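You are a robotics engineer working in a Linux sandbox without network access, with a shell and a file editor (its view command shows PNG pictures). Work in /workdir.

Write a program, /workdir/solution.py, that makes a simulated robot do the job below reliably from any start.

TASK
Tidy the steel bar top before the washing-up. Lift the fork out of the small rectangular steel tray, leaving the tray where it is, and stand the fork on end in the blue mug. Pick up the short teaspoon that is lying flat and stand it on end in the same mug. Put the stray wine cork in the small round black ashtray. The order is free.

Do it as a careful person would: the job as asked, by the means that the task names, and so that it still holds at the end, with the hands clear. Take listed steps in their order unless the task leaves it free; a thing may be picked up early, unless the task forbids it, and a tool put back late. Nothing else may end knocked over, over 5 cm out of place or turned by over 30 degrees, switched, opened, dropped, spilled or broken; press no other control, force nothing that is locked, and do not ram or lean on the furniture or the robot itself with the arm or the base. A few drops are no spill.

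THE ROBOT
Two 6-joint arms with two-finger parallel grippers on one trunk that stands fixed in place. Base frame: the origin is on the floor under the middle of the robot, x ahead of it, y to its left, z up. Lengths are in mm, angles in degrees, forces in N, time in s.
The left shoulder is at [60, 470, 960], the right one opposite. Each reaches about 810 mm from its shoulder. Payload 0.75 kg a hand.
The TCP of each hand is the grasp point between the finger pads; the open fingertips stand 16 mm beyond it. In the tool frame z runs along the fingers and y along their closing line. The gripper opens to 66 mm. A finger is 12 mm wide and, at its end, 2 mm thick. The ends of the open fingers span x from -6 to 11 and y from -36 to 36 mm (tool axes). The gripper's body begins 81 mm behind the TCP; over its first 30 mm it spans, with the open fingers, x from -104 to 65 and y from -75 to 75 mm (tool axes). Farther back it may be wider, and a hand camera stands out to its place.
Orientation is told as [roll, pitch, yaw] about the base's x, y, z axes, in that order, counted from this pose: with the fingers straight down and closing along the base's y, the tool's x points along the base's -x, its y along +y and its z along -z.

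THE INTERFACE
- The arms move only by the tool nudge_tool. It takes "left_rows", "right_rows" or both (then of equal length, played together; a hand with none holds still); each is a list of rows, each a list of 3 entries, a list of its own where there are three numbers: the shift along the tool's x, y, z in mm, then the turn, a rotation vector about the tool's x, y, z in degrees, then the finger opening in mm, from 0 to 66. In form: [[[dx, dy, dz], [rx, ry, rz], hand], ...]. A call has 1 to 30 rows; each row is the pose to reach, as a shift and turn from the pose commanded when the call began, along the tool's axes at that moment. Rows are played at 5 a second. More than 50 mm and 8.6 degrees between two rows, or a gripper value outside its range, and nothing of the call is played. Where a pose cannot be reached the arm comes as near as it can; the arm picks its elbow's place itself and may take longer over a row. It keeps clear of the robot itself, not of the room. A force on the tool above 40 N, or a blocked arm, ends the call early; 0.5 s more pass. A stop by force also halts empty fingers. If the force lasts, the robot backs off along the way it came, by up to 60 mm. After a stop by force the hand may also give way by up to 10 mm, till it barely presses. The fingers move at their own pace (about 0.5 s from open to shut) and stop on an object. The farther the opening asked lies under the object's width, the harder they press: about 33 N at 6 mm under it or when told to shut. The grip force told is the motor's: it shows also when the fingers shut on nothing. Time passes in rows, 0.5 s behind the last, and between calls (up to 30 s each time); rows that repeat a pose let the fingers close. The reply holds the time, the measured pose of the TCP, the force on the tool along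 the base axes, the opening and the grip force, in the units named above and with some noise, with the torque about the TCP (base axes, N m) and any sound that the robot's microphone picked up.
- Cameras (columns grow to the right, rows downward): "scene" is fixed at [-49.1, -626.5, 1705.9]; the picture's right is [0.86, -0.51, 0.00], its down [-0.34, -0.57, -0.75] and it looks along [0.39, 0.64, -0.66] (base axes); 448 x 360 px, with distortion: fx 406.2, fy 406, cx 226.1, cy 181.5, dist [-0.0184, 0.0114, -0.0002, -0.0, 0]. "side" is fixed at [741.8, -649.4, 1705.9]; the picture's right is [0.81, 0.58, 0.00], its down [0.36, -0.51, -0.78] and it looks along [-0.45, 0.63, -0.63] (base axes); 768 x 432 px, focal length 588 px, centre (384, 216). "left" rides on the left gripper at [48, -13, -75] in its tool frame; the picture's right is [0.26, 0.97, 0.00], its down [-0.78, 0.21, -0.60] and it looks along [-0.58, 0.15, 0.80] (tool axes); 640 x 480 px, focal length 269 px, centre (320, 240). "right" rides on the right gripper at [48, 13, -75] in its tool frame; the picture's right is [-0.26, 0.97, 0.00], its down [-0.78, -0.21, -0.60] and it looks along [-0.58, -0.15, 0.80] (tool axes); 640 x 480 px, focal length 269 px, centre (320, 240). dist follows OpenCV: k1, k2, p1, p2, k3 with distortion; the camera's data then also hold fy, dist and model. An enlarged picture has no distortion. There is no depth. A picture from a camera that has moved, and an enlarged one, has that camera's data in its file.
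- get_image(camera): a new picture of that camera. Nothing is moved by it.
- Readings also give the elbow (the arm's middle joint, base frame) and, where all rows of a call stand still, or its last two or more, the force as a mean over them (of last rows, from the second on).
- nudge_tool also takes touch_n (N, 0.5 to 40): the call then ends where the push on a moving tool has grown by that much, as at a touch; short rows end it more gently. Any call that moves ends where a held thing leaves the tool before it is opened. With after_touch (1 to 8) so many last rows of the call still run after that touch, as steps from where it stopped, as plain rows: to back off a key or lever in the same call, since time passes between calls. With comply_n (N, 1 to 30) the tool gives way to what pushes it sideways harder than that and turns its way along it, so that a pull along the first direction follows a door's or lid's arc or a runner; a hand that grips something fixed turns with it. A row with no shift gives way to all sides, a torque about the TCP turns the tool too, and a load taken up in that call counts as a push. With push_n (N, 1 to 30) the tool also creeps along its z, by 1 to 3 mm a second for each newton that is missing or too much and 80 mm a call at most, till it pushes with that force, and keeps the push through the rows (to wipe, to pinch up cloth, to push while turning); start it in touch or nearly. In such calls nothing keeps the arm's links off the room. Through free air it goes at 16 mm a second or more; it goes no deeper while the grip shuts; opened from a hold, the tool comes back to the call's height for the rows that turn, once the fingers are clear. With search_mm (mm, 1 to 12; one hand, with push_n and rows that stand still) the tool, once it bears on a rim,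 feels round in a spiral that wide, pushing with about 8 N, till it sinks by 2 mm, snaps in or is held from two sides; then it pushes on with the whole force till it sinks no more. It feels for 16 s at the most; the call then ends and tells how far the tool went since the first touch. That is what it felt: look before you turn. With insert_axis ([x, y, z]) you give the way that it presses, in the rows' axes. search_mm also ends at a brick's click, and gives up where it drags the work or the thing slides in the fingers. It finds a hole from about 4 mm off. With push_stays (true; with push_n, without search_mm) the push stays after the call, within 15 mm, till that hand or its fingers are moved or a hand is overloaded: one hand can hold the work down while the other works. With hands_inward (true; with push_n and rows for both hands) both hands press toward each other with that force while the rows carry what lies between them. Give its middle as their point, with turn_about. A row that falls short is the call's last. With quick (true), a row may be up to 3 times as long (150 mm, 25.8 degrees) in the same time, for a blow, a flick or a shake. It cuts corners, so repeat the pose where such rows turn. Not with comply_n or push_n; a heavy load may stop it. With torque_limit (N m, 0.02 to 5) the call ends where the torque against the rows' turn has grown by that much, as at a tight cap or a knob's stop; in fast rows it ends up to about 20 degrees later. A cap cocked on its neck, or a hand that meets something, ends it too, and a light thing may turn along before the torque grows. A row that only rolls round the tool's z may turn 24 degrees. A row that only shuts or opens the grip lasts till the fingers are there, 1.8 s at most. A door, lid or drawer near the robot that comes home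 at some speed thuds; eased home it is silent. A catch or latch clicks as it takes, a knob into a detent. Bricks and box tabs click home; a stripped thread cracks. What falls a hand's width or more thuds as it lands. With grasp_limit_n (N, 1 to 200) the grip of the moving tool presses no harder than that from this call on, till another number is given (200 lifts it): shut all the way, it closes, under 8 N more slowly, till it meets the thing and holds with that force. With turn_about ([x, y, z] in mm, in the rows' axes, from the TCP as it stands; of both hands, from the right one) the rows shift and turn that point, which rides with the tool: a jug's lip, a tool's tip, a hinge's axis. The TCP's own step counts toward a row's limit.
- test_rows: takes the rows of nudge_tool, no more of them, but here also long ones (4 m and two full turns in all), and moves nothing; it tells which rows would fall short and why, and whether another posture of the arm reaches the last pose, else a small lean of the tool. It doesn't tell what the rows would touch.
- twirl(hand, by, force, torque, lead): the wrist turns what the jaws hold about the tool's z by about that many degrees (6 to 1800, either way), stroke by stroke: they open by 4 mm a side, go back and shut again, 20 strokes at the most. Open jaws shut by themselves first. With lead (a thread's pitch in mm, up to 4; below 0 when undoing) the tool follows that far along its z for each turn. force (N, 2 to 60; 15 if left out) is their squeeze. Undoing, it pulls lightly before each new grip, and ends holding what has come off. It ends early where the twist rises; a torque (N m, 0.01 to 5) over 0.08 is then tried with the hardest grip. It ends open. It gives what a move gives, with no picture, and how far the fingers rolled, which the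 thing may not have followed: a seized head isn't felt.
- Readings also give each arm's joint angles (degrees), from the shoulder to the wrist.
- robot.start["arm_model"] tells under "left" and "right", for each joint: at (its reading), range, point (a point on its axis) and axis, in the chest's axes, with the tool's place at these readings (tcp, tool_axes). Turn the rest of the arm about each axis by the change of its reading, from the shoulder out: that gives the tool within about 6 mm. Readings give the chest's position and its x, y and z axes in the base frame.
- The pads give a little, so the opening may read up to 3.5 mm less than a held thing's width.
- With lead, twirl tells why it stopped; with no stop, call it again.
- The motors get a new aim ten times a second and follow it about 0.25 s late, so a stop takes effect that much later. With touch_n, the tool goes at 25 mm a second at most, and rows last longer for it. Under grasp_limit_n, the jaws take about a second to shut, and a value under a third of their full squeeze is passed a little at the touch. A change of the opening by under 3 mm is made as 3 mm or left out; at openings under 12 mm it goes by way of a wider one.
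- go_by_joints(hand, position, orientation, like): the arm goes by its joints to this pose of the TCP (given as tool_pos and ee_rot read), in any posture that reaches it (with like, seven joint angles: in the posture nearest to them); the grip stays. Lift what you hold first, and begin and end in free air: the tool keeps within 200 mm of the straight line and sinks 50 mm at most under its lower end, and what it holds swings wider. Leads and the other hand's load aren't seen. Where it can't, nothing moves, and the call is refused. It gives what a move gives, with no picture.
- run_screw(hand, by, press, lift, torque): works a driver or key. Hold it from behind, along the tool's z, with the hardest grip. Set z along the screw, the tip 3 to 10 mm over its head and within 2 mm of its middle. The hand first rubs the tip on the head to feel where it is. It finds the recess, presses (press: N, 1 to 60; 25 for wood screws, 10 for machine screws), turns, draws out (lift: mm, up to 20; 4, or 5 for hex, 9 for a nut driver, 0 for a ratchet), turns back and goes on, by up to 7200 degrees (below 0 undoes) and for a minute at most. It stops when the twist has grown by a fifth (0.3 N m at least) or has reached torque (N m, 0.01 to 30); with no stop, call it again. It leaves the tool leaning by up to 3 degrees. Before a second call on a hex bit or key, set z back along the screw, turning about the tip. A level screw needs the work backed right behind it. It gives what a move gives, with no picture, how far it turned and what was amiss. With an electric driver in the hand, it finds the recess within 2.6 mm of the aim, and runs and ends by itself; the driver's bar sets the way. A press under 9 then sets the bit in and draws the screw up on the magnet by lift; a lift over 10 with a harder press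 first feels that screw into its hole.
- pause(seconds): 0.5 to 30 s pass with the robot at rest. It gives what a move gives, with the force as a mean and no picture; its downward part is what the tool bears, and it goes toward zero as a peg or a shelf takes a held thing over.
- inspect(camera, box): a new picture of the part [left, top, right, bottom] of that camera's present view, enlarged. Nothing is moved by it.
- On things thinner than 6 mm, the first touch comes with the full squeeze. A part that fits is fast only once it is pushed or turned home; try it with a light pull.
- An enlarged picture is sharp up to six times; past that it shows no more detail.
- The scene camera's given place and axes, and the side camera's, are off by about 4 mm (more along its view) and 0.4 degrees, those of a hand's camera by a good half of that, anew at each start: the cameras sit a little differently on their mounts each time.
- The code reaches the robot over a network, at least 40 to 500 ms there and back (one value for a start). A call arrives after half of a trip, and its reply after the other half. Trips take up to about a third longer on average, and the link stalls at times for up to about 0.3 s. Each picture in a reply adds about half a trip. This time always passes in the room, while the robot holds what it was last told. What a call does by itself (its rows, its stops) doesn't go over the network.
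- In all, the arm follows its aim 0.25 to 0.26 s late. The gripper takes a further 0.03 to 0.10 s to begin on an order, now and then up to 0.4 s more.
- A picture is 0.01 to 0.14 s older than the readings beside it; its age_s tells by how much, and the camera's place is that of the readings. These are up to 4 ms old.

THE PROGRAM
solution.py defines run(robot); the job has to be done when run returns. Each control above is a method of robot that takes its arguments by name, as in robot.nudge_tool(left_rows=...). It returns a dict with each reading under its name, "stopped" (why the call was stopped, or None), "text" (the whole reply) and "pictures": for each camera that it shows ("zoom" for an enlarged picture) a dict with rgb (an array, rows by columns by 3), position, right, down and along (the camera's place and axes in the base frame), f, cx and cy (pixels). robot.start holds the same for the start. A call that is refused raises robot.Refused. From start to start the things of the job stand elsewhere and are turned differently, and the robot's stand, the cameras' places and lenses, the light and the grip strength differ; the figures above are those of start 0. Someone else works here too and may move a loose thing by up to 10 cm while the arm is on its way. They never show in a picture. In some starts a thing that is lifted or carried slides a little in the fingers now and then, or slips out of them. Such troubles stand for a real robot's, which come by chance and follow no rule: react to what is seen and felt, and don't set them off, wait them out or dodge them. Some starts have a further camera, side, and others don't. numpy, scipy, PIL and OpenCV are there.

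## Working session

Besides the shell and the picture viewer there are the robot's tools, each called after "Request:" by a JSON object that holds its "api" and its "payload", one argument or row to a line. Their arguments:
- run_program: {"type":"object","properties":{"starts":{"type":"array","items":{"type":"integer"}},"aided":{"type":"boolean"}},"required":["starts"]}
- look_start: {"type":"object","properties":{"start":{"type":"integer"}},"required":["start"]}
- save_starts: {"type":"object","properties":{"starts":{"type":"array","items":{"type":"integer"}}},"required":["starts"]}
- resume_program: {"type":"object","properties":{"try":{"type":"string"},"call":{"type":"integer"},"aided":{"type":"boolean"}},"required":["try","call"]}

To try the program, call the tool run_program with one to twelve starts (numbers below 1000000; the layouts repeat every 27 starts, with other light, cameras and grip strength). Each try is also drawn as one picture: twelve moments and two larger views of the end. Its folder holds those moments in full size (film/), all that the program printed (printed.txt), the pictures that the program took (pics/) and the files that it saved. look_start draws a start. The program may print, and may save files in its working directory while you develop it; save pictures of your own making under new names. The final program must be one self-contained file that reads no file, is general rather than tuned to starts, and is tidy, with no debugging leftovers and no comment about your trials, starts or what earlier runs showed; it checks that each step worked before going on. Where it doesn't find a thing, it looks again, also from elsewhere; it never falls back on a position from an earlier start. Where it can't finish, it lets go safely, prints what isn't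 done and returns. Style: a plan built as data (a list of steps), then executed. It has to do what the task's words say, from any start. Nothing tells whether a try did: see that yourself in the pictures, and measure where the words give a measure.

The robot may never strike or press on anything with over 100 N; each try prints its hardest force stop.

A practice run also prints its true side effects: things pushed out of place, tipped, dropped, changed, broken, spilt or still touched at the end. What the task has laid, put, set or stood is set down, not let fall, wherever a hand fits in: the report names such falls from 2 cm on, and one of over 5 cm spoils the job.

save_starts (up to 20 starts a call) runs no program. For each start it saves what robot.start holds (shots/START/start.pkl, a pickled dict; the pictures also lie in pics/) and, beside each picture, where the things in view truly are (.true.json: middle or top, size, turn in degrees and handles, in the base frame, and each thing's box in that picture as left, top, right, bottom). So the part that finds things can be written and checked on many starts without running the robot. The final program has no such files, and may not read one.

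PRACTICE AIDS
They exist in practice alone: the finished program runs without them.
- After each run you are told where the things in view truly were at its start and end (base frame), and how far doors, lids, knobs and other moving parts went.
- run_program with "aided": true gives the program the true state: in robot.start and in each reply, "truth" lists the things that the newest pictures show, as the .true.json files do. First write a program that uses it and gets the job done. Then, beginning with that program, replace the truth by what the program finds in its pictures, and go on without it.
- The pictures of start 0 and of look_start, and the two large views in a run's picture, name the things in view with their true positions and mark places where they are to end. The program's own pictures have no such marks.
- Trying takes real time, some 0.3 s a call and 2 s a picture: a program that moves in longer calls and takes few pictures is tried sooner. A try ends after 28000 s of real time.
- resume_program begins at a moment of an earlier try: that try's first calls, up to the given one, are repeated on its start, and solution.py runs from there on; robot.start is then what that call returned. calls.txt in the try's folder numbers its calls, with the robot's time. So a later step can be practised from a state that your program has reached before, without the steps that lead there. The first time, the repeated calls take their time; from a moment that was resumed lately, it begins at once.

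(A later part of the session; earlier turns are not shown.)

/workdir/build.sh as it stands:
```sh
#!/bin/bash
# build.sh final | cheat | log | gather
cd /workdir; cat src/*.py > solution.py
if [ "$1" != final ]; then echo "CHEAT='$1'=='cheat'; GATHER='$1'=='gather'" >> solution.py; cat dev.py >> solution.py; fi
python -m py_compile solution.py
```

View /workdir/v/s91b.png

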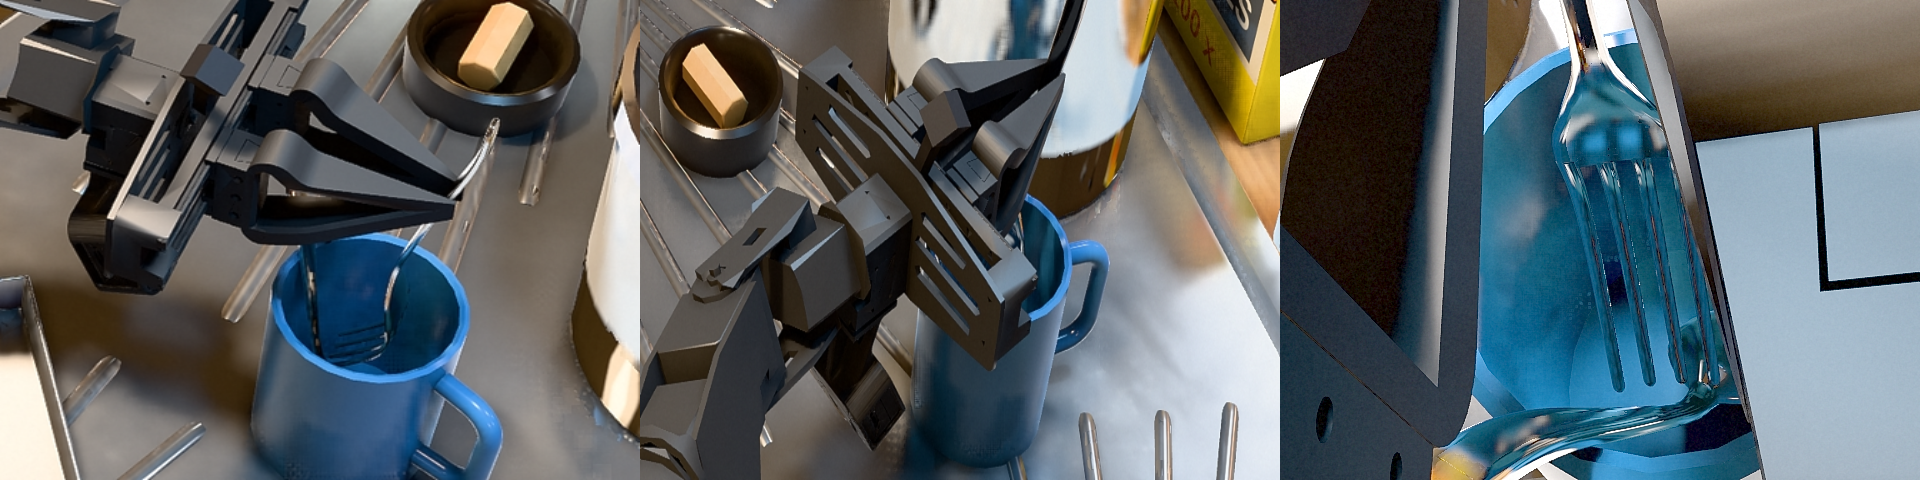

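```bash
cd /workdir && for d in runs/01[2-9]_* runs/02[0-6]_*; do n=$(grep -c "caught" $d/printed.txt); [ "$n" != 0 ] && echo "$d $n $(grep caught $d/printed.txt | head -1)"; done; cat runs/01[579]_*/printed.txt runs/02[06]_*/printed.txt | sed 's/[0-9.]\+/N/g' | cut -c1-110 | sort | uniq -c | sort -rn
```

```text
runs/014_start34 1 Setback: [163 lower fork] the fork has caught on something
runs/019_start65 1 Setback: the fork has caught on something
runs/026_start91 2 Setback: the fork has caught on something
     10 Setback: the cork is not seen under the hand
     10 Setback: no hand gets a grip on the cork
      9 Setback: the right arm stopped: stopped in row N (right hand): the held thing left the tool; the commanded pos
      9 Setback: the right arm has no free way
      3 Setback: the left arm stopped: stopped in row N (left hand): the held thing left the tool; the commanded pose 
      3 Setback: the fork has caught on something
      3 Setback: the fingers do not hold the teaspoon
      1 Setback: the teaspoon is not seen under the hand
      1 Setback: the fingers do not hold the cork
      1 Not done: put the fork in the mug
      1 Not done: put the cork in the ashtray
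```

```bash
cd /workdir && ./build.sh final && awk 'length>120' solution.py; wc -l solution.py; python -m pyflakes solution.py 2>/dev/null; cp solution.py final_v6.py; cp -r src src_v7
```

```text
1606 solution.py
```

Request:
{"api": "run_program", "payload": {
  "starts": [101,102,103,104,105,106,107,108,109,110,111,112]
}}

```text
start 101: the program ran to its end; ended at 302 s after 153 calls; force stops 0; side effects: none; picture: runs/033_start101/film.png
truly, at the start (base frame, mm): fork middle [420.0, -230.0, 935.0], turned 178.0 degrees; mug middle [641.0, -71.0, 968.0], turned -126.0 degrees; teaspoon middle [341.0, -43.0, 927.0], turned 150.0 degrees; wine cork middle [319.0, 59.0, 931.0], turned -76.0 degrees; ashtray middle [348.0, 277.0, 934.0], turned -149.0 degrees; white beer tap middle [470.0, 535.0, 1275.0], turned to -0.0 degrees (shut 0.0, open 50.0); dark beer tap middle [470.0, 335.0, 1275.0], turned to 0.0 degrees (shut 0.0, open 50.0); amber beer tap middle [470.0, 690.0, 1275.0], turned to 0.0 degrees (shut 0.0, open 50.0); cherry beer tap middle [470.0, 225.0, 1275.0], turned to -0.0 degrees (shut 0.0, open 50.0); sleeve of plastic cups middle [525.0, 250.0, 1020.0], turned 0.0 degrees; sink spout middle [602.0, -602.0, 1035.0], turned to -26.0 degrees (shut -42.0, open 42.0); sausage tray middle [420.0, -230.0, 932.0], turned 145.0 degrees; spray bottle trigger middle [625.0, 313.0, 1113.0], turned to -0.0 degrees (shut 0.0, open 20.0); spray bottle middle [635.0, 285.0, 1039.0], turned -70.0 degrees; blonde beer tap middle [470.0, 840.0, 1275.0], turned to -0.0 degrees (shut 0.0, open 50.0); hot tap middle [679.0, -581.0, 967.0], turned to 0.0 degrees (shut 0.0, open 180.0)
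truly, at the end (base frame, mm): fork middle [677.0, -52.0, 1008.0], turned -164.0 degrees; mug middle [641.0, -71.0, 968.0], turned -127.0 degrees; teaspoon middle [673.0, -44.0, 992.0], turned -146.0 degrees; wine cork middle [345.0, 275.0, 939.0], turned -55.0 degrees; ashtray middle [345.0, 275.0, 934.0], turned -148.0 degrees; white beer tap middle [470.0, 535.0, 1275.0], turned to -0.0 degrees (shut 0.0, open 50.0); dark beer tap middle [470.0, 335.0, 1275.0], turned to 0.0 degrees (shut 0.0, open 50.0); amber beer tap middle [470.0, 690.0, 1275.0], turned to 0.0 degrees (shut 0.0, open 50.0); cherry beer tap middle [470.0, 225.0, 1275.0], turned to -0.0 degrees (shut 0.0, open 50.0); sleeve of plastic cups middle [525.0, 250.0, 1020.0], turned 0.0 degrees; sink spout middle [602.0, -602.0, 1035.0], turned to -26.0 degrees (shut -42.0, open 42.0); sausage tray middle [421.0, -224.0, 932.0], turned 146.0 degrees; blonde beer tap middle [470.0, 840.0, 1275.0], turned to -0.0 degrees (shut 0.0, open 50.0); spray bottle middle [635.0, 285.0, 1039.0], turned -70.0 degrees
truly, parts that move: white beer tap turns from 0 (shut) to 50 (open) degrees: -0 at the start, -0 to -0 on the way, -0 at the end; dark beer tap turns from 0 (shut) to 50 (open) degrees: 0 at the start, 0 to 0 on the way, 0 at the end; amber beer tap turns from 0 (shut) to 50 (open) degrees: 0 at the start, 0 to 0 on the way, 0 at the end; cherry beer tap turns from 0 (shut) to 50 (open) degrees: -0 at the start, -0 to -0 on the way, -0 at the end; sink spout turns from -42 (shut) to 42 (open) degrees: -26 at the start, -26 to -26 on the way, -26 at the end; spray bottle trigger turns from 0 (shut) to 20 (open) degrees: -0 at the start, -0 to -0 on the way, -0 at the end; blonde beer tap turns from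 0 (shut) to 50 (open) degrees: -0 at the start, -0 to -0 on the way, -0 at the end; hot tap turns from 0 (shut) to 180 (open) degrees: 0 at the start, 0 to 0 on the way, 0 at the end

start 102: the program ran to its end; ended at 255 s after 146 calls; force stops 0; side effects: none; picture: runs/033_start102/film.png
truly, at the start (base frame, mm): fork middle [420.0, -180.0, 935.0], turned 178.0 degrees; mug middle [537.0, -10.0, 968.0], turned 0.0 degrees; teaspoon middle [345.0, 16.0, 927.0], turned -2.0 degrees; wine cork middle [453.0, 226.0, 931.0], turned -124.0 degrees; ashtray middle [336.0, 298.0, 934.0], turned -31.0 degrees; cherry beer tap middle [470.0, 275.0, 1275.0], turned to -0.0 degrees (shut 0.0, open 50.0); dark beer tap middle [470.0, 385.0, 1275.0], turned to 0.0 degrees (shut 0.0, open 50.0); sink spout middle [602.0, -552.0, 1035.0], turned to -26.0 degrees (shut -42.0, open 42.0); sleeve of plastic cups middle [525.0, 300.0, 1020.0], turned 0.0 degrees; sausage tray middle [420.0, -180.0, 932.0], turned 145.0 degrees; table bin middle [615.0, 155.0, 1005.0], turned 0.0 degrees; hot tap middle [679.0, -531.0, 967.0], turned to 0.0 degrees (shut 0.0, open 180.0)
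truly, at the end (base frame, mm): fork middle [543.0, 2.0, 1007.0], turned -155.0 degrees; mug middle [537.0, -10.0, 968.0], turned 0.0 degrees; teaspoon middle [536.0, -31.0, 993.0], turned 152.0 degrees; wine cork middle [338.0, 302.0, 939.0], turned -58.0 degrees; ashtray middle [336.0, 298.0, 934.0], turned -30.0 degrees; dark beer tap middle [470.0, 385.0, 1275.0], turned to 0.0 degrees (shut 0.0, open 50.0); white beer tap middle [470.0, 585.0, 1275.0], turned to -0.0 degrees (shut 0.0, open 50.0); cherry beer tap middle [470.0, 275.0, 1275.0], turned to -0.0 degrees (shut 0.0, open 50.0); sleeve of plastic cups middle [525.0, 300.0, 1020.0], turned 0.0 degrees; sink spout middle [602.0, -552.0, 1035.0], turned to -26.0 degrees (shut -42.0, open 42.0); spray bottle middle [635.0, 335.0, 1039.0], turned -70.0 degrees; sausage tray middle [420.0, -180.0, 932.0], turned 145.0 degrees; hot tap middle [679.0, -531.0, 967.0], turned to 0.0 degrees (shut 0.0, open 180.0)
truly, parts that move: cherry beer tap turns from 0 (shut) to 50 (open) degrees: -0 at the start, -0 to -0 on the way, -0 at the end; dark beer tap turns from 0 (shut) to 50 (open) degrees: 0 at the start, 0 to 0 on the way, 0 at the end; sink spout turns from -42 (shut) to 42 (open) degrees: -26 at the start, -26 to -26 on the way, -26 at the end; hot tap turns from 0 (shut) to 180 (open) degrees: 0 at the start, 0 to 0 on the way, 0 at the end; white beer tap turns from 0 (shut) to 50 (open) degrees: -0 at the start, -0 to -0 on the way, -0 at the end; spray bottle trigger turns from 0 (shut) to 20 (open) degrees: -0 at the start, -0 to -0 on the way, -0 at the end

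start 103: the program ran to its end; ended at 255 s after 147 calls; force stops 0; side effects: none; picture: runs/033_start103/film.png
truly, at the start (base frame, mm): fork middle [420.0, -230.0, 935.0], turned 178.0 degrees; mug middle [628.0, -69.0, 968.0], turned -27.0 degrees; teaspoon middle [406.0, -74.0, 927.0], turned -177.0 degrees; wine cork middle [392.0, -24.0, 931.0], turned 4.0 degrees; ashtray middle [418.0, 186.0, 934.0], turned 8.0 degrees; white beer tap middle [470.0, 535.0, 1275.0], turned to -0.0 degrees (shut 0.0, open 50.0); dark beer tap middle [470.0, 335.0, 1275.0], turned to 0.0 degrees (shut 0.0, open 50.0); cherry beer tap middle [470.0, 225.0, 1275.0], turned to -0.0 degrees (shut 0.0, open 50.0); sleeve of plastic cups middle [525.0, 250.0, 1020.0], turned 0.0 degrees; sink spout middle [602.0, -602.0, 1035.0], turned to -26.0 degrees (shut -42.0, open 42.0); sausage tray middle [420.0, -230.0, 932.0], turned 145.0 degrees; spray bottle trigger middle [625.0, 313.0, 1113.0], turned to -0.0 degrees (shut 0.0, open 20.0); spray bottle middle [635.0, 285.0, 1039.0], turned -70.0 degrees; hot tap middle [679.0, -581.0, 967.0], turned to 0.0 degrees (shut 0.0, open 180.0)
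truly, at the end (base frame, mm): fork middle [638.0, -51.0, 1008.0], turned -164.0 degrees; mug middle [628.0, -69.0, 968.0], turned -27.0 degrees; teaspoon middle [639.0, -61.0, 992.0], turned -170.0 degrees; wine cork middle [414.0, 187.0, 939.0], turned 83.0 degrees; ashtray middle [417.0, 186.0, 934.0], turned 8.0 degrees; white beer tap middle [470.0, 535.0, 1275.0], turned to -0.0 degrees (shut 0.0, open 50.0); dark beer tap middle [470.0, 335.0, 1275.0], turned to 0.0 degrees (shut 0.0, open 50.0); cherry beer tap middle [470.0, 225.0, 1275.0], turned to -0.0 degrees (shut 0.0, open 50.0); sleeve of plastic cups middle [525.0, 250.0, 1020.0], turned 0.0 degrees; sink spout middle [602.0, -602.0, 1035.0], turned to -26.0 degrees (shut -42.0, open 42.0); sausage tray middle [421.0, -225.0, 932.0], turned 146.0 degrees; spray bottle trigger middle [625.0, 313.0, 1113.0], turned to -0.0 degrees (shut 0.0, open 20.0); spray bottle middle [635.0, 285.0, 1039.0], turned -70.0 degrees
truly, parts that move: white beer tap turns from 0 (shut) to 50 (open) degrees: -0 at the start, -0 to -0 on the way, -0 at the end; dark beer tap turns from 0 (shut) to 50 (open) degrees: 0 at the start, 0 to 0 on the way, 0 at the end; cherry beer tap turns from 0 (shut) to 50 (open) degrees: -0 at the start, -0 to -0 on the way, -0 at the end; sink spout turns from -42 (shut) to 42 (open) degrees: -26 at the start, -26 to -26 on the way, -26 at the end; spray bottle trigger turns from 0 (shut) to 20 (open) degrees: -0 at the start, -0 to -0 on the way, -0 at the end; hot tap turns from 0 (shut) to 180 (open) degrees: 0 at the start, 0 to 0 on the way, 0 at the end

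start 104: the program ran to its end; ended at 360 s after 193 calls; force stops 0; side effects: none; picture: runs/033_start104/film.png
truly, at the start (base frame, mm): fork middle [470.0, -180.0, 935.0], turned 178.0 degrees; mug middle [587.0, -10.0, 968.0], turned 0.0 degrees; teaspoon middle [421.0, -2.0, 927.0], turned 160.0 degrees; wine cork middle [486.0, 259.0, 931.0], turned 94.0 degrees; ashtray middle [388.0, 139.0, 934.0], turned 64.0 degrees; dark beer tap middle [520.0, 385.0, 1275.0], turned to 0.0 degrees (shut 0.0, open 50.0); cherry beer tap middle [520.0, 275.0, 1275.0], turned to -0.0 degrees (shut 0.0, open 50.0); sleeve of plastic cups middle [575.0, 300.0, 1020.0], turned 0.0 degrees; sink spout middle [652.0, -552.0, 1035.0], turned to -26.0 degrees (shut -42.0, open 42.0); spray bottle trigger middle [675.0, 363.0, 1113.0], turned to -0.0 degrees (shut 0.0, open 20.0); sausage tray middle [470.0, -180.0, 932.0], turned 145.0 degrees; spray bottle middle [685.0, 335.0, 1039.0], turned -70.0 degrees
truly, at the end (base frame, mm): fork middle [580.0, 14.0, 1007.0], turned -114.0 degrees; mug middle [587.0, -10.0, 968.0], turned 0.0 degrees; teaspoon middle [585.0, 12.0, 993.0], turned -137.0 degrees; wine cork middle [388.0, 144.0, 939.0], turned -150.0 degrees; ashtray middle [386.0, 143.0, 934.0], turned 64.0 degrees; dark beer tap middle [520.0, 385.0, 1275.0], turned to 0.0 degrees (shut 0.0, open 50.0); cherry beer tap middle [520.0, 275.0, 1275.0], turned to -0.0 degrees (shut 0.0, open 50.0); sleeve of plastic cups middle [575.0, 300.0, 1020.0], turned 0.0 degrees; sink spout middle [652.0, -552.0, 1035.0], turned to -26.0 degrees (shut -42.0, open 42.0); sausage tray middle [471.0, -178.0, 932.0], turned 145.0 degrees
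truly, parts that move: dark beer tap turns from 0 (shut) to 50 (open) degrees: 0 at the start, 0 to 0 on the way, 0 at the end; cherry beer tap turns from 0 (shut) to 50 (open) degrees: -0 at the start, -0 to -0 on the way, -0 at the end; sink spout turns from -42 (shut) to 42 (open) degrees: -26 at the start, -26 to -26 on the way, -26 at the end; spray bottle trigger turns from 0 (shut) to 20 (open) degrees: -0 at the start, -0 to -0 on the way, -0 at the end; hot tap turns from 0 (shut) to 180 (open) degrees: 0 at the start, 0 to 0 on the way, 0 at the end; white beer tap turns from 0 (shut) to 50 (open) degrees: -0 at the start, -0 to -0 on the way, -0 at the end
Setback: the cork is not seen under the hand

start 105: the program ran to its end; ended at 332 s after 182 calls; force stops 0; side effects: none; picture: runs/033_start105/film.png
truly, at the start (base frame, mm): fork middle [470.0, -130.0, 935.0], turned 178.0 degrees; mug middle [587.0, 40.0, 968.0], turned 0.0 degrees; teaspoon middle [445.0, 26.0, 927.0], turned 176.0 degrees; wine cork middle [436.0, 82.0, 931.0], turned -100.0 degrees; ashtray middle [362.0, 364.0, 934.0], turned 131.0 degrees; cherry beer tap middle [520.0, 325.0, 1275.0], turned to -0.0 degrees (shut 0.0, open 50.0); sink spout middle [652.0, -502.0, 1035.0], turned to -26.0 degrees (shut -42.0, open 42.0); dark beer tap middle [520.0, 435.0, 1275.0], turned to 0.0 degrees (shut 0.0, open 50.0); sleeve of plastic cups middle [575.0, 350.0, 1020.0], turned 0.0 degrees; sausage tray middle [470.0, -130.0, 932.0], turned 145.0 degrees
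truly, at the end (base frame, mm): fork middle [594.0, 50.0, 1007.0], turned -154.0 degrees; mug middle [587.0, 40.0, 968.0], turned 0.0 degrees; teaspoon middle [596.0, 26.0, 995.0], turned 134.0 degrees; wine cork middle [362.0, 365.0, 939.0], turned 177.0 degrees; ashtray middle [363.0, 366.0, 934.0], turned 132.0 degrees; dark beer tap middle [520.0, 435.0, 1275.0], turned to 0.0 degrees (shut 0.0, open 50.0); cherry beer tap middle [520.0, 325.0, 1275.0], turned to -0.0 degrees (shut 0.0, open 50.0); sleeve of plastic cups middle [575.0, 350.0, 1020.0], turned 0.0 degrees; sink spout middle [652.0, -502.0, 1035.0], turned to -26.0 degrees (shut -42.0, open 42.0); spray bottle trigger middle [675.0, 413.0, 1113.0], turned to -0.0 degrees (shut 0.0, open 20.0); spray bottle middle [685.0, 385.0, 1039.0], turned -70.0 degrees
truly, parts that move: cherry beer tap turns from 0 (shut) to 50 (open) degrees: -0 at the start, -0 to -0 on the way, -0 at the end; sink spout turns from -42 (shut) to 42 (open) degrees: -26 at the start, -26 to -26 on the way, -26 at the end; dark beer tap turns from 0 (shut) to 50 (open) degrees: 0 at the start, 0 to 0 on the way, 0 at the end; spray bottle trigger turns from 0 (shut) to 20 (open) degrees: -0 at the start, -0 to -0 on the way, -0 at the end; hot tap turns from 0 (shut) to 180 (open) degrees: 0 at the start, 0 to 0 on the way, 0 at the end

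start 106: the program ran to its end; ended at 257 s after 147 calls; force stops 0; side effects: none; picture: runs/033_start106/film.png
truly, at the start (base frame, mm): fork middle [470.0, -230.0, 935.0], turned 178.0 degrees; mug middle [587.0, -60.0, 968.0], turned 0.0 degrees; teaspoon middle [381.0, -29.0, 928.0], turned -171.0 degrees; wine cork middle [478.0, 215.0, 931.0], turned -108.0 degrees; ashtray middle [379.0, 216.0, 934.0], turned -58.0 degrees; dark beer tap middle [520.0, 335.0, 1275.0], turned to 0.0 degrees (shut 0.0, open 50.0); cherry beer tap middle [520.0, 225.0, 1275.0], turned to -0.0 degrees (shut 0.0, open 50.0); sleeve of plastic cups middle [575.0, 250.0, 1020.0], turned 0.0 degrees; sausage tray middle [470.0, -230.0, 932.0], turned 145.0 degrees; sink spout middle [652.0, -602.0, 1035.0], turned to -26.0 degrees (shut -42.0, open 42.0); spray bottle trigger middle [675.0, 313.0, 1113.0], turned to -0.0 degrees (shut 0.0, open 20.0)
truly, at the end (base frame, mm): fork middle [595.0, -52.0, 1007.0], turned -164.0 degrees; mug middle [588.0, -60.0, 968.0], turned 0.0 degrees; teaspoon middle [597.0, -57.0, 992.0], turned 172.0 degrees; wine cork middle [375.0, 217.0, 939.0], turned -60.0 degrees; ashtray middle [379.0, 216.0, 934.0], turned -58.0 degrees; dark beer tap middle [520.0, 335.0, 1275.0], turned to 0.0 degrees (shut 0.0, open 50.0); cherry beer tap middle [520.0, 225.0, 1275.0], turned to -0.0 degrees (shut 0.0, open 50.0); sausage tray middle [470.0, -229.0, 932.0], turned 145.0 degrees; sleeve of plastic cups middle [575.0, 250.0, 1020.0], turned 0.0 degrees; sink spout middle [652.0, -602.0, 1035.0], turned to -26.0 degrees (shut -42.0, open 42.0); spray bottle trigger middle [675.0, 313.0, 1113.0], turned to -0.0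 degrees (shut 0.0, open 20.0)
truly, parts that move: dark beer tap turns from 0 (shut) to 50 (open) degrees: 0 at the start, 0 to 0 on the way, 0 at the end; cherry beer tap turns from 0 (shut) to 50 (open) degrees: -0 at the start, -0 to -0 on the way, -0 at the end; sink spout turns from -42 (shut) to 42 (open) degrees: -26 at the start, -26 to -26 on the way, -26 at the end; spray bottle trigger turns from 0 (shut) to 20 (open) degrees: -0 at the start, -0 to -0 on the way, -0 at the end; hot tap turns from 0 (shut) to 180 (open) degrees: 0 at the start, 0 to 0 on the way, 0 at the end

start 107: the program ran to its end; ended at 121 s after 117 calls; force stops 0; side effects: none; picture: runs/033_start107/film.png
truly, at the start (base frame, mm): fork middle [420.0, -130.0, 935.0], turned 178.0 degrees; mug middle [551.0, 58.0, 968.0], turned -178.0 degrees; teaspoon middle [370.0, 30.0, 927.0], turned -180.0 degrees; wine cork middle [452.0, 135.0, 931.0], turned -3.0 degrees; ashtray middle [334.0, 277.0, 934.0], turned -154.0 degrees; cherry beer tap middle [470.0, 325.0, 1275.0], turned to -0.0 degrees (shut 0.0, open 50.0); dark beer tap middle [470.0, 435.0, 1275.0], turned to 0.0 degrees (shut 0.0, open 50.0); sleeve of plastic cups middle [525.0, 350.0, 1020.0], turned 0.0 degrees; sink spout middle [602.0, -502.0, 1035.0], turned to -26.0 degrees (shut -42.0, open 42.0); table bin middle [615.0, 205.0, 1005.0], turned 0.0 degrees; hot tap middle [679.0, -481.0, 967.0], turned to 0.0 degrees (shut 0.0, open 180.0); sausage tray middle [420.0, -130.0, 932.0], turned 145.0 degrees; spray bottle middle [635.0, 385.0, 1039.0], turned -70.0 degrees; cold tap middle [679.0, -607.0, 967.0], turned to -0.0 degrees (shut 0.0, open 180.0)
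truly, at the end (base frame, mm): fork middle [420.0, -130.0, 935.0], turned 178.0 degrees; mug middle [551.0, 58.0, 968.0], turned -178.0 degrees; teaspoon middle [370.0, 30.0, 927.0], turned -180.0 degrees; wine cork middle [451.0, 225.0, 931.0], turned -112.0 degrees; ashtray middle [334.0, 277.0, 934.0], turned -154.0 degrees; table bin middle [615.0, 205.0, 1005.0], turned 0.0 degrees; sleeve of plastic cups middle [525.0, 350.0, 1020.0], turned 0.0 degrees; sausage tray middle [420.0, -130.0, 932.0], turned 145.0 degrees; spray bottle middle [635.0, 385.0, 1039.0], turned -70.0 degrees; long spoon middle [754.0, 67.0, 994.0], turned 0.0 degrees; long spoon middle [766.0, 93.0, 994.0], turned 0.0 degrees; highball glass middle [773.0, 75.0, 978.0], turned -155.0 degrees; long spoon middle [780.0, 57.0, 994.0], turned 0.0 degrees; cherry beer tap middle [470.0, 325.0, 1275.0], turned to -0.0 degrees (shut 0.0, open 50.0); sink spout middle [602.0, -502.0, 1035.0], turned to -26.0 degrees (shut -42.0, open 42.0); dark beer tap middle [470.0, 435.0, 1275.0], turned to 0.0 degrees (shut 0.0, open 50.0)
truly, parts that move: cherry beer tap turns from 0 (shut) to 50 (open) degrees: -0 at the start, -0 to -0 on the way, -0 at the end; dark beer tap turns from 0 (shut) to 50 (open) degrees: 0 at the start, 0 to 0 on the way, 0 at the end; sink spout turns from -42 (shut) to 42 (open) degrees: -26 at the start, -26 to -26 on the way, -26 at the end; hot tap turns from 0 (shut) to 180 (open) degrees: 0 at the start, 0 to 0 on the way, 0 at the end; cold tap turns from 0 (shut) to 180 (open) degrees: -0 at the start, -0 to -0 on the way, -0 at the end; white beer tap turns from 0 (shut) to 50 (open) degrees: -0 at the start, -0 to -0 on the way, -0 at the end
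ed a move: 66.1 is not a number from 0 to 66
Setback: the left arm refused a move: 66.1 is not a number from 0 to 66
Setback: the right arm refused a move: 66.1 is not a number from 0 to 66
Setback: the left arm refused a move: 66.1 is not a number from 0 to 66
Setback: the right arm refused a move: 66.1 is not a number from 0 to 66
Setback: the left arm refused a move: 66.1 is not a number from 0 to 66
Setback: the right arm refused a move: 66.1 is not a number from 0 to 66
Setback: the left arm refused a move: 66.1 is not a number from 0 to 66
Setback: the right arm refused a move: 66.1 is not a number from 0 to 66
Setback: the left arm refused a move: 66.1 is not a number from 0 to 66
Setback: the right arm refused a move: 66.1 is not a number from 0 to 66
Setback: the left arm refused a move: 66.1 is not a number from 0 to 66
Setback: the right arm refused a move: 66.1 is not a number from 0 to 66
Setback: the left arm refused a move: 66.1 is not a number from 0 to 66
Setback: the right arm refused a move: 66.1 is not a number from 0 to 66
Setback: the left arm refused a move: 66.1 is not a number from 0 to 66
Setback: the right arm refused a move: 66.1 is not a number from 0 to 66
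Setback: the left arm refused a move: 66.1 is not a number from 0 to 66
Setback: the right arm refused a move: 66.1 is not a number from 0 to 66
Setback: the left arm refused a move: 66.1 is not a number from 0 to 66
Setback: the right arm refused a move: 66.1 is not a number from 0 to 66
Setback: the left arm refused a move: 66.1 is not a number from 0 to 66
Setback: the left arm refused a move: 66.1 is not a number from 0 to 66
Setback: the left arm refused a move: 66.1 is not a number from 0 to 66
Setback: the left arm refused a move: 66.1 is not a number from 0 to 66
Setback: the left arm refused a move: 66.1 is not a number from 0 to 66
Setback: the left arm refused a move: 66.1 is not a number from 0 to 66
Setback: the left arm refused a move: 66.1 is not a number from 0 to 66
Setback: the left arm refused a move: 66.1 is not a number from 0 to 66
Setback: the left arm refused a move: 66.1 is not a number from 0 to 66
Setback: the left arm refused a move: 66.1 is not a number from 0 to 66
Setback: the left arm refused a move: 66.1 is not a number from 0 to 66
Setback: the left arm refused a move: 66.1 is not a number from 0 to 66
Not done: put the cork in the ashtray
Not done: put the teaspoon in the mug
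Not done: put the fork in the mug
Not done: draw the hands clear

start 108: the program ran to its end; ended at 338 s after 205 calls; force stops 0; side effects: none; picture: runs/033_start108/film.png
truly, at the start (base frame, mm): fork middle [420.0, -180.0, 935.0], turned 178.0 degrees; mug middle [621.0, -10.0, 968.0], turned 84.0 degrees; teaspoon middle [367.0, 0.0, 927.0], turned 172.0 degrees; wine cork middle [310.0, 82.0, 931.0], turned 46.0 degrees; ashtray middle [342.0, 320.0, 934.0], turned 47.0 degrees; cherry beer tap middle [470.0, 275.0, 1275.0], turned to -0.0 degrees (shut 0.0, open 50.0); dark beer tap middle [470.0, 385.0, 1275.0], turned to 0.0 degrees (shut 0.0, open 50.0); sleeve of plastic cups middle [525.0, 300.0, 1020.0], turned 0.0 degrees; sink spout middle [602.0, -552.0, 1035.0], turned to -26.0 degrees (shut -42.0, open 42.0); table bin middle [615.0, 155.0, 1005.0], turned 0.0 degrees; sausage tray middle [420.0, -180.0, 932.0], turned 145.0 degrees; spray bottle middle [635.0, 335.0, 1039.0], turned -70.0 degrees; hot tap middle [679.0, -531.0, 967.0], turned to 0.0 degrees (shut 0.0, open 180.0); white beer tap middle [470.0, 585.0, 1275.0], turned to -0.0 degrees (shut 0.0, open 50.0)
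truly, at the end (base frame, mm): fork middle [642.0, -14.0, 1008.0], turned -157.0 degrees; mug middle [621.0, -10.0, 968.0], turned 84.0 degrees; teaspoon middle [644.0, -25.0, 992.0], turned -173.0 degrees; wine cork middle [337.0, 320.0, 939.0], turned 128.0 degrees; ashtray middle [339.0, 318.0, 934.0], turned 48.0 degrees; dark beer tap middle [470.0, 385.0, 1275.0], turned to 0.0 degrees (shut 0.0, open 50.0); white beer tap middle [470.0, 585.0, 1275.0], turned to -0.0 degrees (shut 0.0, open 50.0); cherry beer tap middle [470.0, 275.0, 1275.0], turned to -0.0 degrees (shut 0.0, open 50.0); sleeve of plastic cups middle [525.0, 300.0, 1020.0], turned 0.0 degrees; amber beer tap middle [470.0, 740.0, 1275.0], turned to 0.0 degrees (shut 0.0, open 50.0); sink spout middle [602.0, -552.0, 1035.0], turned to -26.0 degrees (shut -42.0, open 42.0); sausage tray middle [421.0, -179.0, 932.0], turned 145.0 degrees; spray bottle middle [635.0, 335.0, 1039.0], turned -70.0 degrees
truly, parts that move: cherry beer tap turns from 0 (shut) to 50 (open) degrees: -0 at the start, -0 to -0 on the way, -0 at the end; dark beer tap turns from 0 (shut) to 50 (open) degrees: 0 at the start, 0 to 0 on the way, 0 at the end; sink spout turns from -42 (shut) to 42 (open) degrees: -26 at the start, -26 to -26 on the way, -26 at the end; hot tap turns from 0 (shut) to 180 (open) degrees: 0 at the start, 0 to 0 on the way, 0 at the end; white beer tap turns from 0 (shut) to 50 (open) degrees: -0 at the start, -0 to -0 on the way, -0 at the end; amber beer tap turns from 0 (shut) to 50 (open) degrees: 0 at the start, 0 to 0 on the way, 0 at the end; spray bottle trigger turns from 0 (shut) to 20 (open) degrees: -0 at the start, -0 to -0 on the way, -0 at the end
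Setback: the ashtray is no longer under the hand

start 109: the program ran to its end; ended at 492 s after 266 calls; force stops 0; side effects: none; picture: runs/033_start109/film.png
truly, at the start (base frame, mm): fork middle [520.0, -130.0, 935.0], turned 178.0 degrees; mug middle [635.0, 57.0, 968.0], turned 6.0 degrees; teaspoon middle [473.0, 60.0, 927.0], turned 14.0 degrees; wine cork middle [513.0, 135.0, 931.0], turned 87.0 degrees; ashtray middle [412.0, 231.0, 934.0], turned 125.0 degrees; cherry beer tap middle [570.0, 325.0, 1275.0], turned to -0.0 degrees (shut 0.0, open 50.0); dark beer tap middle [570.0, 435.0, 1275.0], turned to 0.0 degrees (shut 0.0, open 50.0); sleeve of plastic cups middle [625.0, 350.0, 1020.0], turned 0.0 degrees; sink spout middle [702.0, -502.0, 1035.0], turned to -26.0 degrees (shut -42.0, open 42.0)
truly, at the end (base frame, mm): fork middle [643.0, 45.0, 1008.0], turned 150.0 degrees; mug middle [635.0, 57.0, 968.0], turned 6.0 degrees; teaspoon middle [638.0, 39.0, 993.0], turned 141.0 degrees; wine cork middle [409.0, 229.0, 939.0], turned 74.0 degrees; ashtray middle [412.0, 227.0, 934.0], turned 119.0 degrees; dark beer tap middle [570.0, 435.0, 1275.0], turned to 0.0 degrees (shut 0.0, open 50.0); cherry beer tap middle [570.0, 325.0, 1275.0], turned to -0.0 degrees (shut 0.0, open 50.0); white beer tap middle [570.0, 635.0, 1275.0], turned to -0.0 degrees (shut 0.0, open 50.0); sleeve of plastic cups middle [625.0, 350.0, 1020.0], turned 0.0 degrees; amber beer tap middle [570.0, 790.0, 1275.0], turned to 0.0 degrees (shut 0.0, open 50.0); sink spout middle [702.0, -502.0, 1035.0], turned to -26.0 degrees (shut -42.0, open 42.0); spray bottle trigger middle [725.0, 413.0, 1113.0], turned to -0.0 degrees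 (shut 0.0, open 20.0)
truly, parts that move: cherry beer tap turns from 0 (shut) to 50 (open) degrees: -0 at the start, -0 to -0 on the way, -0 at the end; dark beer tap turns from 0 (shut) to 50 (open) degrees: 0 at the start, 0 to 0 on the way, 0 at the end; sink spout turns from -42 (shut) to 42 (open) degrees: -26 at the start, -26 to -26 on the way, -26 at the end; white beer tap turns from 0 (shut) to 50 (open) degrees: -0 at the start, -0 to -0 on the way, -0 at the end; amber beer tap turns from 0 (shut) to 50 (open) degrees: 0 at the start, 0 to 0 on the way, 0 at the end; spray bottle trigger turns from 0 (shut) to 20 (open) degrees: -0 at the start, -0 to -0 on the way, -0 at the end; hot tap turns from 0 (shut) to 180 (open) degrees: 0 at the start, 0 to 0 on the way, 0 at the end
Setback: the cork is not seen under the hand
Setback: the cork is not where it was
Setback: the left arm stopped: stopped in row 7 (left hand): the held thing left the tool; the commanded pose is now the measured one

start 110: the program ran to its end; ended at 253 s after 151 calls; force stops 0; side effects: none; picture: runs/033_start110/film.png
truly, at the start (base frame, mm): fork middle [420.0, -230.0, 935.0], turned 178.0 degrees; mug middle [537.0, -60.0, 968.0], turned 0.0 degrees; teaspoon middle [396.0, -75.0, 927.0], turned 5.0 degrees; wine cork middle [326.0, -11.0, 931.0], turned -156.0 degrees; ashtray middle [435.0, 129.0, 934.0], turned 60.0 degrees; white beer tap middle [470.0, 535.0, 1275.0], turned to -0.0 degrees (shut 0.0, open 50.0); dark beer tap middle [470.0, 335.0, 1275.0], turned to 0.0 degrees (shut 0.0, open 50.0); cherry beer tap middle [470.0, 225.0, 1275.0], turned to -0.0 degrees (shut 0.0, open 50.0); sleeve of plastic cups middle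 [525.0, 250.0, 1020.0], turned 0.0 degrees; sink spout middle [602.0, -602.0, 1035.0], turned to -26.0 degrees (shut -42.0, open 42.0); sausage tray middle [420.0, -230.0, 932.0], turned 145.0 degrees; spray bottle trigger middle [625.0, 313.0, 1113.0], turned to -0.0 degrees (shut 0.0, open 20.0); spray bottle middle [635.0, 285.0, 1039.0], turned -70.0 degrees; hot tap middle [679.0, -581.0, 967.0], turned to 0.0 degrees (shut 0.0, open 180.0)
truly, at the end (base frame, mm): fork middle [529.0, -41.0, 1011.0], turned -111.0 degrees; mug middle [537.0, -60.0, 968.0], turned 0.0 degrees; teaspoon middle [533.0, -40.0, 992.0], turned -124.0 degrees; wine cork middle [439.0, 131.0, 939.0], turned -152.0 degrees; ashtray middle [435.0, 129.0, 934.0], turned 60.0 degrees; white beer tap middle [470.0, 535.0, 1275.0], turned to -0.0 degrees (shut 0.0, open 50.0); dark beer tap middle [470.0, 335.0, 1275.0], turned to 0.0 degrees (shut 0.0, open 50.0); cherry beer tap middle [470.0, 225.0, 1275.0], turned to -0.0 degrees (shut 0.0, open 50.0); sleeve of plastic cups middle [525.0, 250.0, 1020.0], turned 0.0 degrees; sink spout middle [602.0, -602.0, 1035.0], turned to -26.0 degrees (shut -42.0, open 42.0); sausage tray middle [420.0, -230.0, 932.0], turned 145.0 degrees; spray bottle middle [635.0, 285.0, 1039.0], turned -70.0 degrees
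truly, parts that move: white beer tap turns from 0 (shut) to 50 (open) degrees: -0 at the start, -0 to -0 on the way, -0 at the end; dark beer tap turns from 0 (shut) to 50 (open) degrees: 0 at the start, 0 to 0 on the way, 0 at the end; cherry beer tap turns from 0 (shut) to 50 (open) degrees: -0 at the start, -0 to -0 on the way, -0 at the end; sink spout turns from -42 (shut) to 42 (open) degrees: -26 at the start, -26 to -26 on the way, -26 at the end; spray bottle trigger turns from 0 (shut) to 20 (open) degrees: -0 at the start, -0 to -0 on the way, -0 at the end; hot tap turns from 0 (shut) to 180 (open) degrees: 0 at the start, 0 to 0 on the way, 0 at the end

start 111: the program ran to its end; ended at 279 s after 152 calls; force stops 0; side effects: none; picture: runs/033_start111/film.png
truly, at the start (base frame, mm): fork middle [470.0, -180.0, 935.0], turned 178.0 degrees; mug middle [570.0, -1.0, 968.0], turned -9.0 degrees; teaspoon middle [383.0, -16.0, 928.0], turned -165.0 degrees; wine cork middle [345.0, 116.0, 931.0], turned 94.0 degrees; ashtray middle [399.0, 328.0, 934.0], turned 53.0 degrees; cherry beer tap middle [520.0, 275.0, 1275.0], turned to -0.0 degrees (shut 0.0, open 50.0); dark beer tap middle [520.0, 385.0, 1275.0], turned to 0.0 degrees (shut 0.0, open 50.0); sink spout middle [652.0, -552.0, 1035.0], turned to -26.0 degrees (shut -42.0, open 42.0); sleeve of plastic cups middle [575.0, 300.0, 1020.0], turned 0.0 degrees; sausage tray middle [470.0, -180.0, 932.0], turned 145.0 degrees
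truly, at the end (base frame, mm): fork middle [576.0, 15.0, 1007.0], turned -156.0 degrees; mug middle [570.0, 0.0, 968.0], turned -10.0 degrees; teaspoon middle [581.0, -1.0, 994.0], turned -161.0 degrees; wine cork middle [399.0, 330.0, 939.0], turned 119.0 degrees; ashtray middle [399.0, 328.0, 934.0], turned 53.0 degrees; dark beer tap middle [520.0, 385.0, 1275.0], turned to 0.0 degrees (shut 0.0, open 50.0); cherry beer tap middle [520.0, 275.0, 1275.0], turned to -0.0 degrees (shut 0.0, open 50.0); sleeve of plastic cups middle [575.0, 300.0, 1020.0], turned 0.0 degrees; sink spout middle [652.0, -552.0, 1035.0], turned to -26.0 degrees (shut -42.0, open 42.0); sausage tray middle [472.0, -175.0, 932.0], turned 146.0 degrees
truly, parts that move: cherry beer tap turns from 0 (shut) to 50 (open) degrees: -0 at the start, -0 to -0 on the way, -0 at the end; dark beer tap turns from 0 (shut) to 50 (open) degrees: 0 at the start, 0 to 0 on the way, 0 at the end; sink spout turns from -42 (shut) to 42 (open) degrees: -26 at the start, -26 to -26 on the way, -26 at the end; hot tap turns from 0 (shut) to 180 (open) degrees: 0 at the start, 0 to 0 on the way, 0 at the end; spray bottle trigger turns from 0 (shut) to 20 (open) degrees: -0 at the start, -0 to -0 on the way, -0 at the end

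start 112: the program ran to its end; ended at 281 s after 164 calls; force stops 0; side effects: none; picture: runs/033_start112/film.png
truly, at the start (base frame, mm): fork middle [420.0, -230.0, 935.0], turned 178.0 degrees; mug middle [537.0, -60.0, 968.0], turned 0.0 degrees; teaspoon middle [381.0, -33.0, 927.0], turned -36.0 degrees; wine cork middle [483.0, 122.0, 931.0], turned 155.0 degrees; ashtray middle [318.0, 191.0, 934.0], turned -102.0 degrees; cherry beer tap middle [470.0, 225.0, 1275.0], turned to -0.0 degrees (shut 0.0, open 50.0); dark beer tap middle [470.0, 335.0, 1275.0], turned to 0.0 degrees (shut 0.0, open 50.0); sleeve of plastic cups middle [525.0, 250.0, 1020.0], turned 0.0 degrees; sink spout middle [602.0, -602.0, 1035.0], turned to -26.0 degrees (shut -42.0, open 42.0); sausage tray middle [420.0, -230.0, 932.0], turned 145.0 degrees; spray bottle trigger middle [625.0, 313.0, 1113.0], turned to -0.0 degrees (shut 0.0, open 20.0); table bin middle [615.0, 105.0, 1005.0], turned 0.0 degrees; hot tap middle [679.0, -581.0, 967.0], turned to 0.0 degrees (shut 0.0, open 180.0); spray bottle middle [635.0, 285.0, 1039.0], turned -70.0 degrees
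truly, at the end (base frame, mm): fork middle [527.0, -34.0, 1008.0], turned -117.0 degrees; mug middle [537.0, -60.0, 968.0], turned 0.0 degrees; teaspoon middle [538.0, -80.0, 993.0], turned 137.0 degrees; wine cork middle [316.0, 194.0, 939.0], turned -124.0 degrees; ashtray middle [318.0, 191.0, 934.0], turned -101.0 degrees; white beer tap middle [470.0, 535.0, 1275.0], turned to -0.0 degrees (shut 0.0, open 50.0); dark beer tap middle [470.0, 335.0, 1275.0], turned to 0.0 degrees (shut 0.0, open 50.0); amber beer tap middle [470.0, 690.0, 1275.0], turned to 0.0 degrees (shut 0.0, open 50.0); cherry beer tap middle [470.0, 225.0, 1275.0], turned to -0.0 degrees (shut 0.0, open 50.0); sleeve of plastic cups middle [525.0, 250.0, 1020.0], turned 0.0 degrees; sink spout middle [602.0, -602.0, 1035.0], turned to -26.0 degrees (shut -42.0, open 42.0); spray bottle trigger middle [625.0, 313.0, 1113.0], turned to -0.0 degrees (shut 0.0, open 20.0); sausage tray middle [420.0, -230.0, 932.0], turned 145.0 degrees; spray bottle middle [635.0, 285.0, 1039.0], turned -70.0 degrees
truly, parts that move: cherry beer tap turns from 0 (shut) to 50 (open) degrees: -0 at the start, -0 to -0 on the way, -0 at the end; dark beer tap turns from 0 (shut) to 50 (open) degrees: 0 at the start, 0 to 0 on the way, 0 at the end; sink spout turns from -42 (shut) to 42 (open) degrees: -26 at the start, -26 to -26 on the way, -26 at the end; spray bottle trigger turns from 0 (shut) to 20 (open) degrees: -0 at the start, -0 to -0 on the way, -0 at the end; hot tap turns from 0 (shut) to 180 (open) degrees: 0 at the start, 0 to 0 on the way, 0 at the end; white beer tap turns from 0 (shut) to 50 (open) degrees: -0 at the start, -0 to -0 on the way, -0 at the end; amber beer tap turns from 0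 (shut) to 50 (open) degrees: 0 at the start, 0 to 0 on the way, 0 at the end
Setback: the teaspoon is not seen under the hand
```

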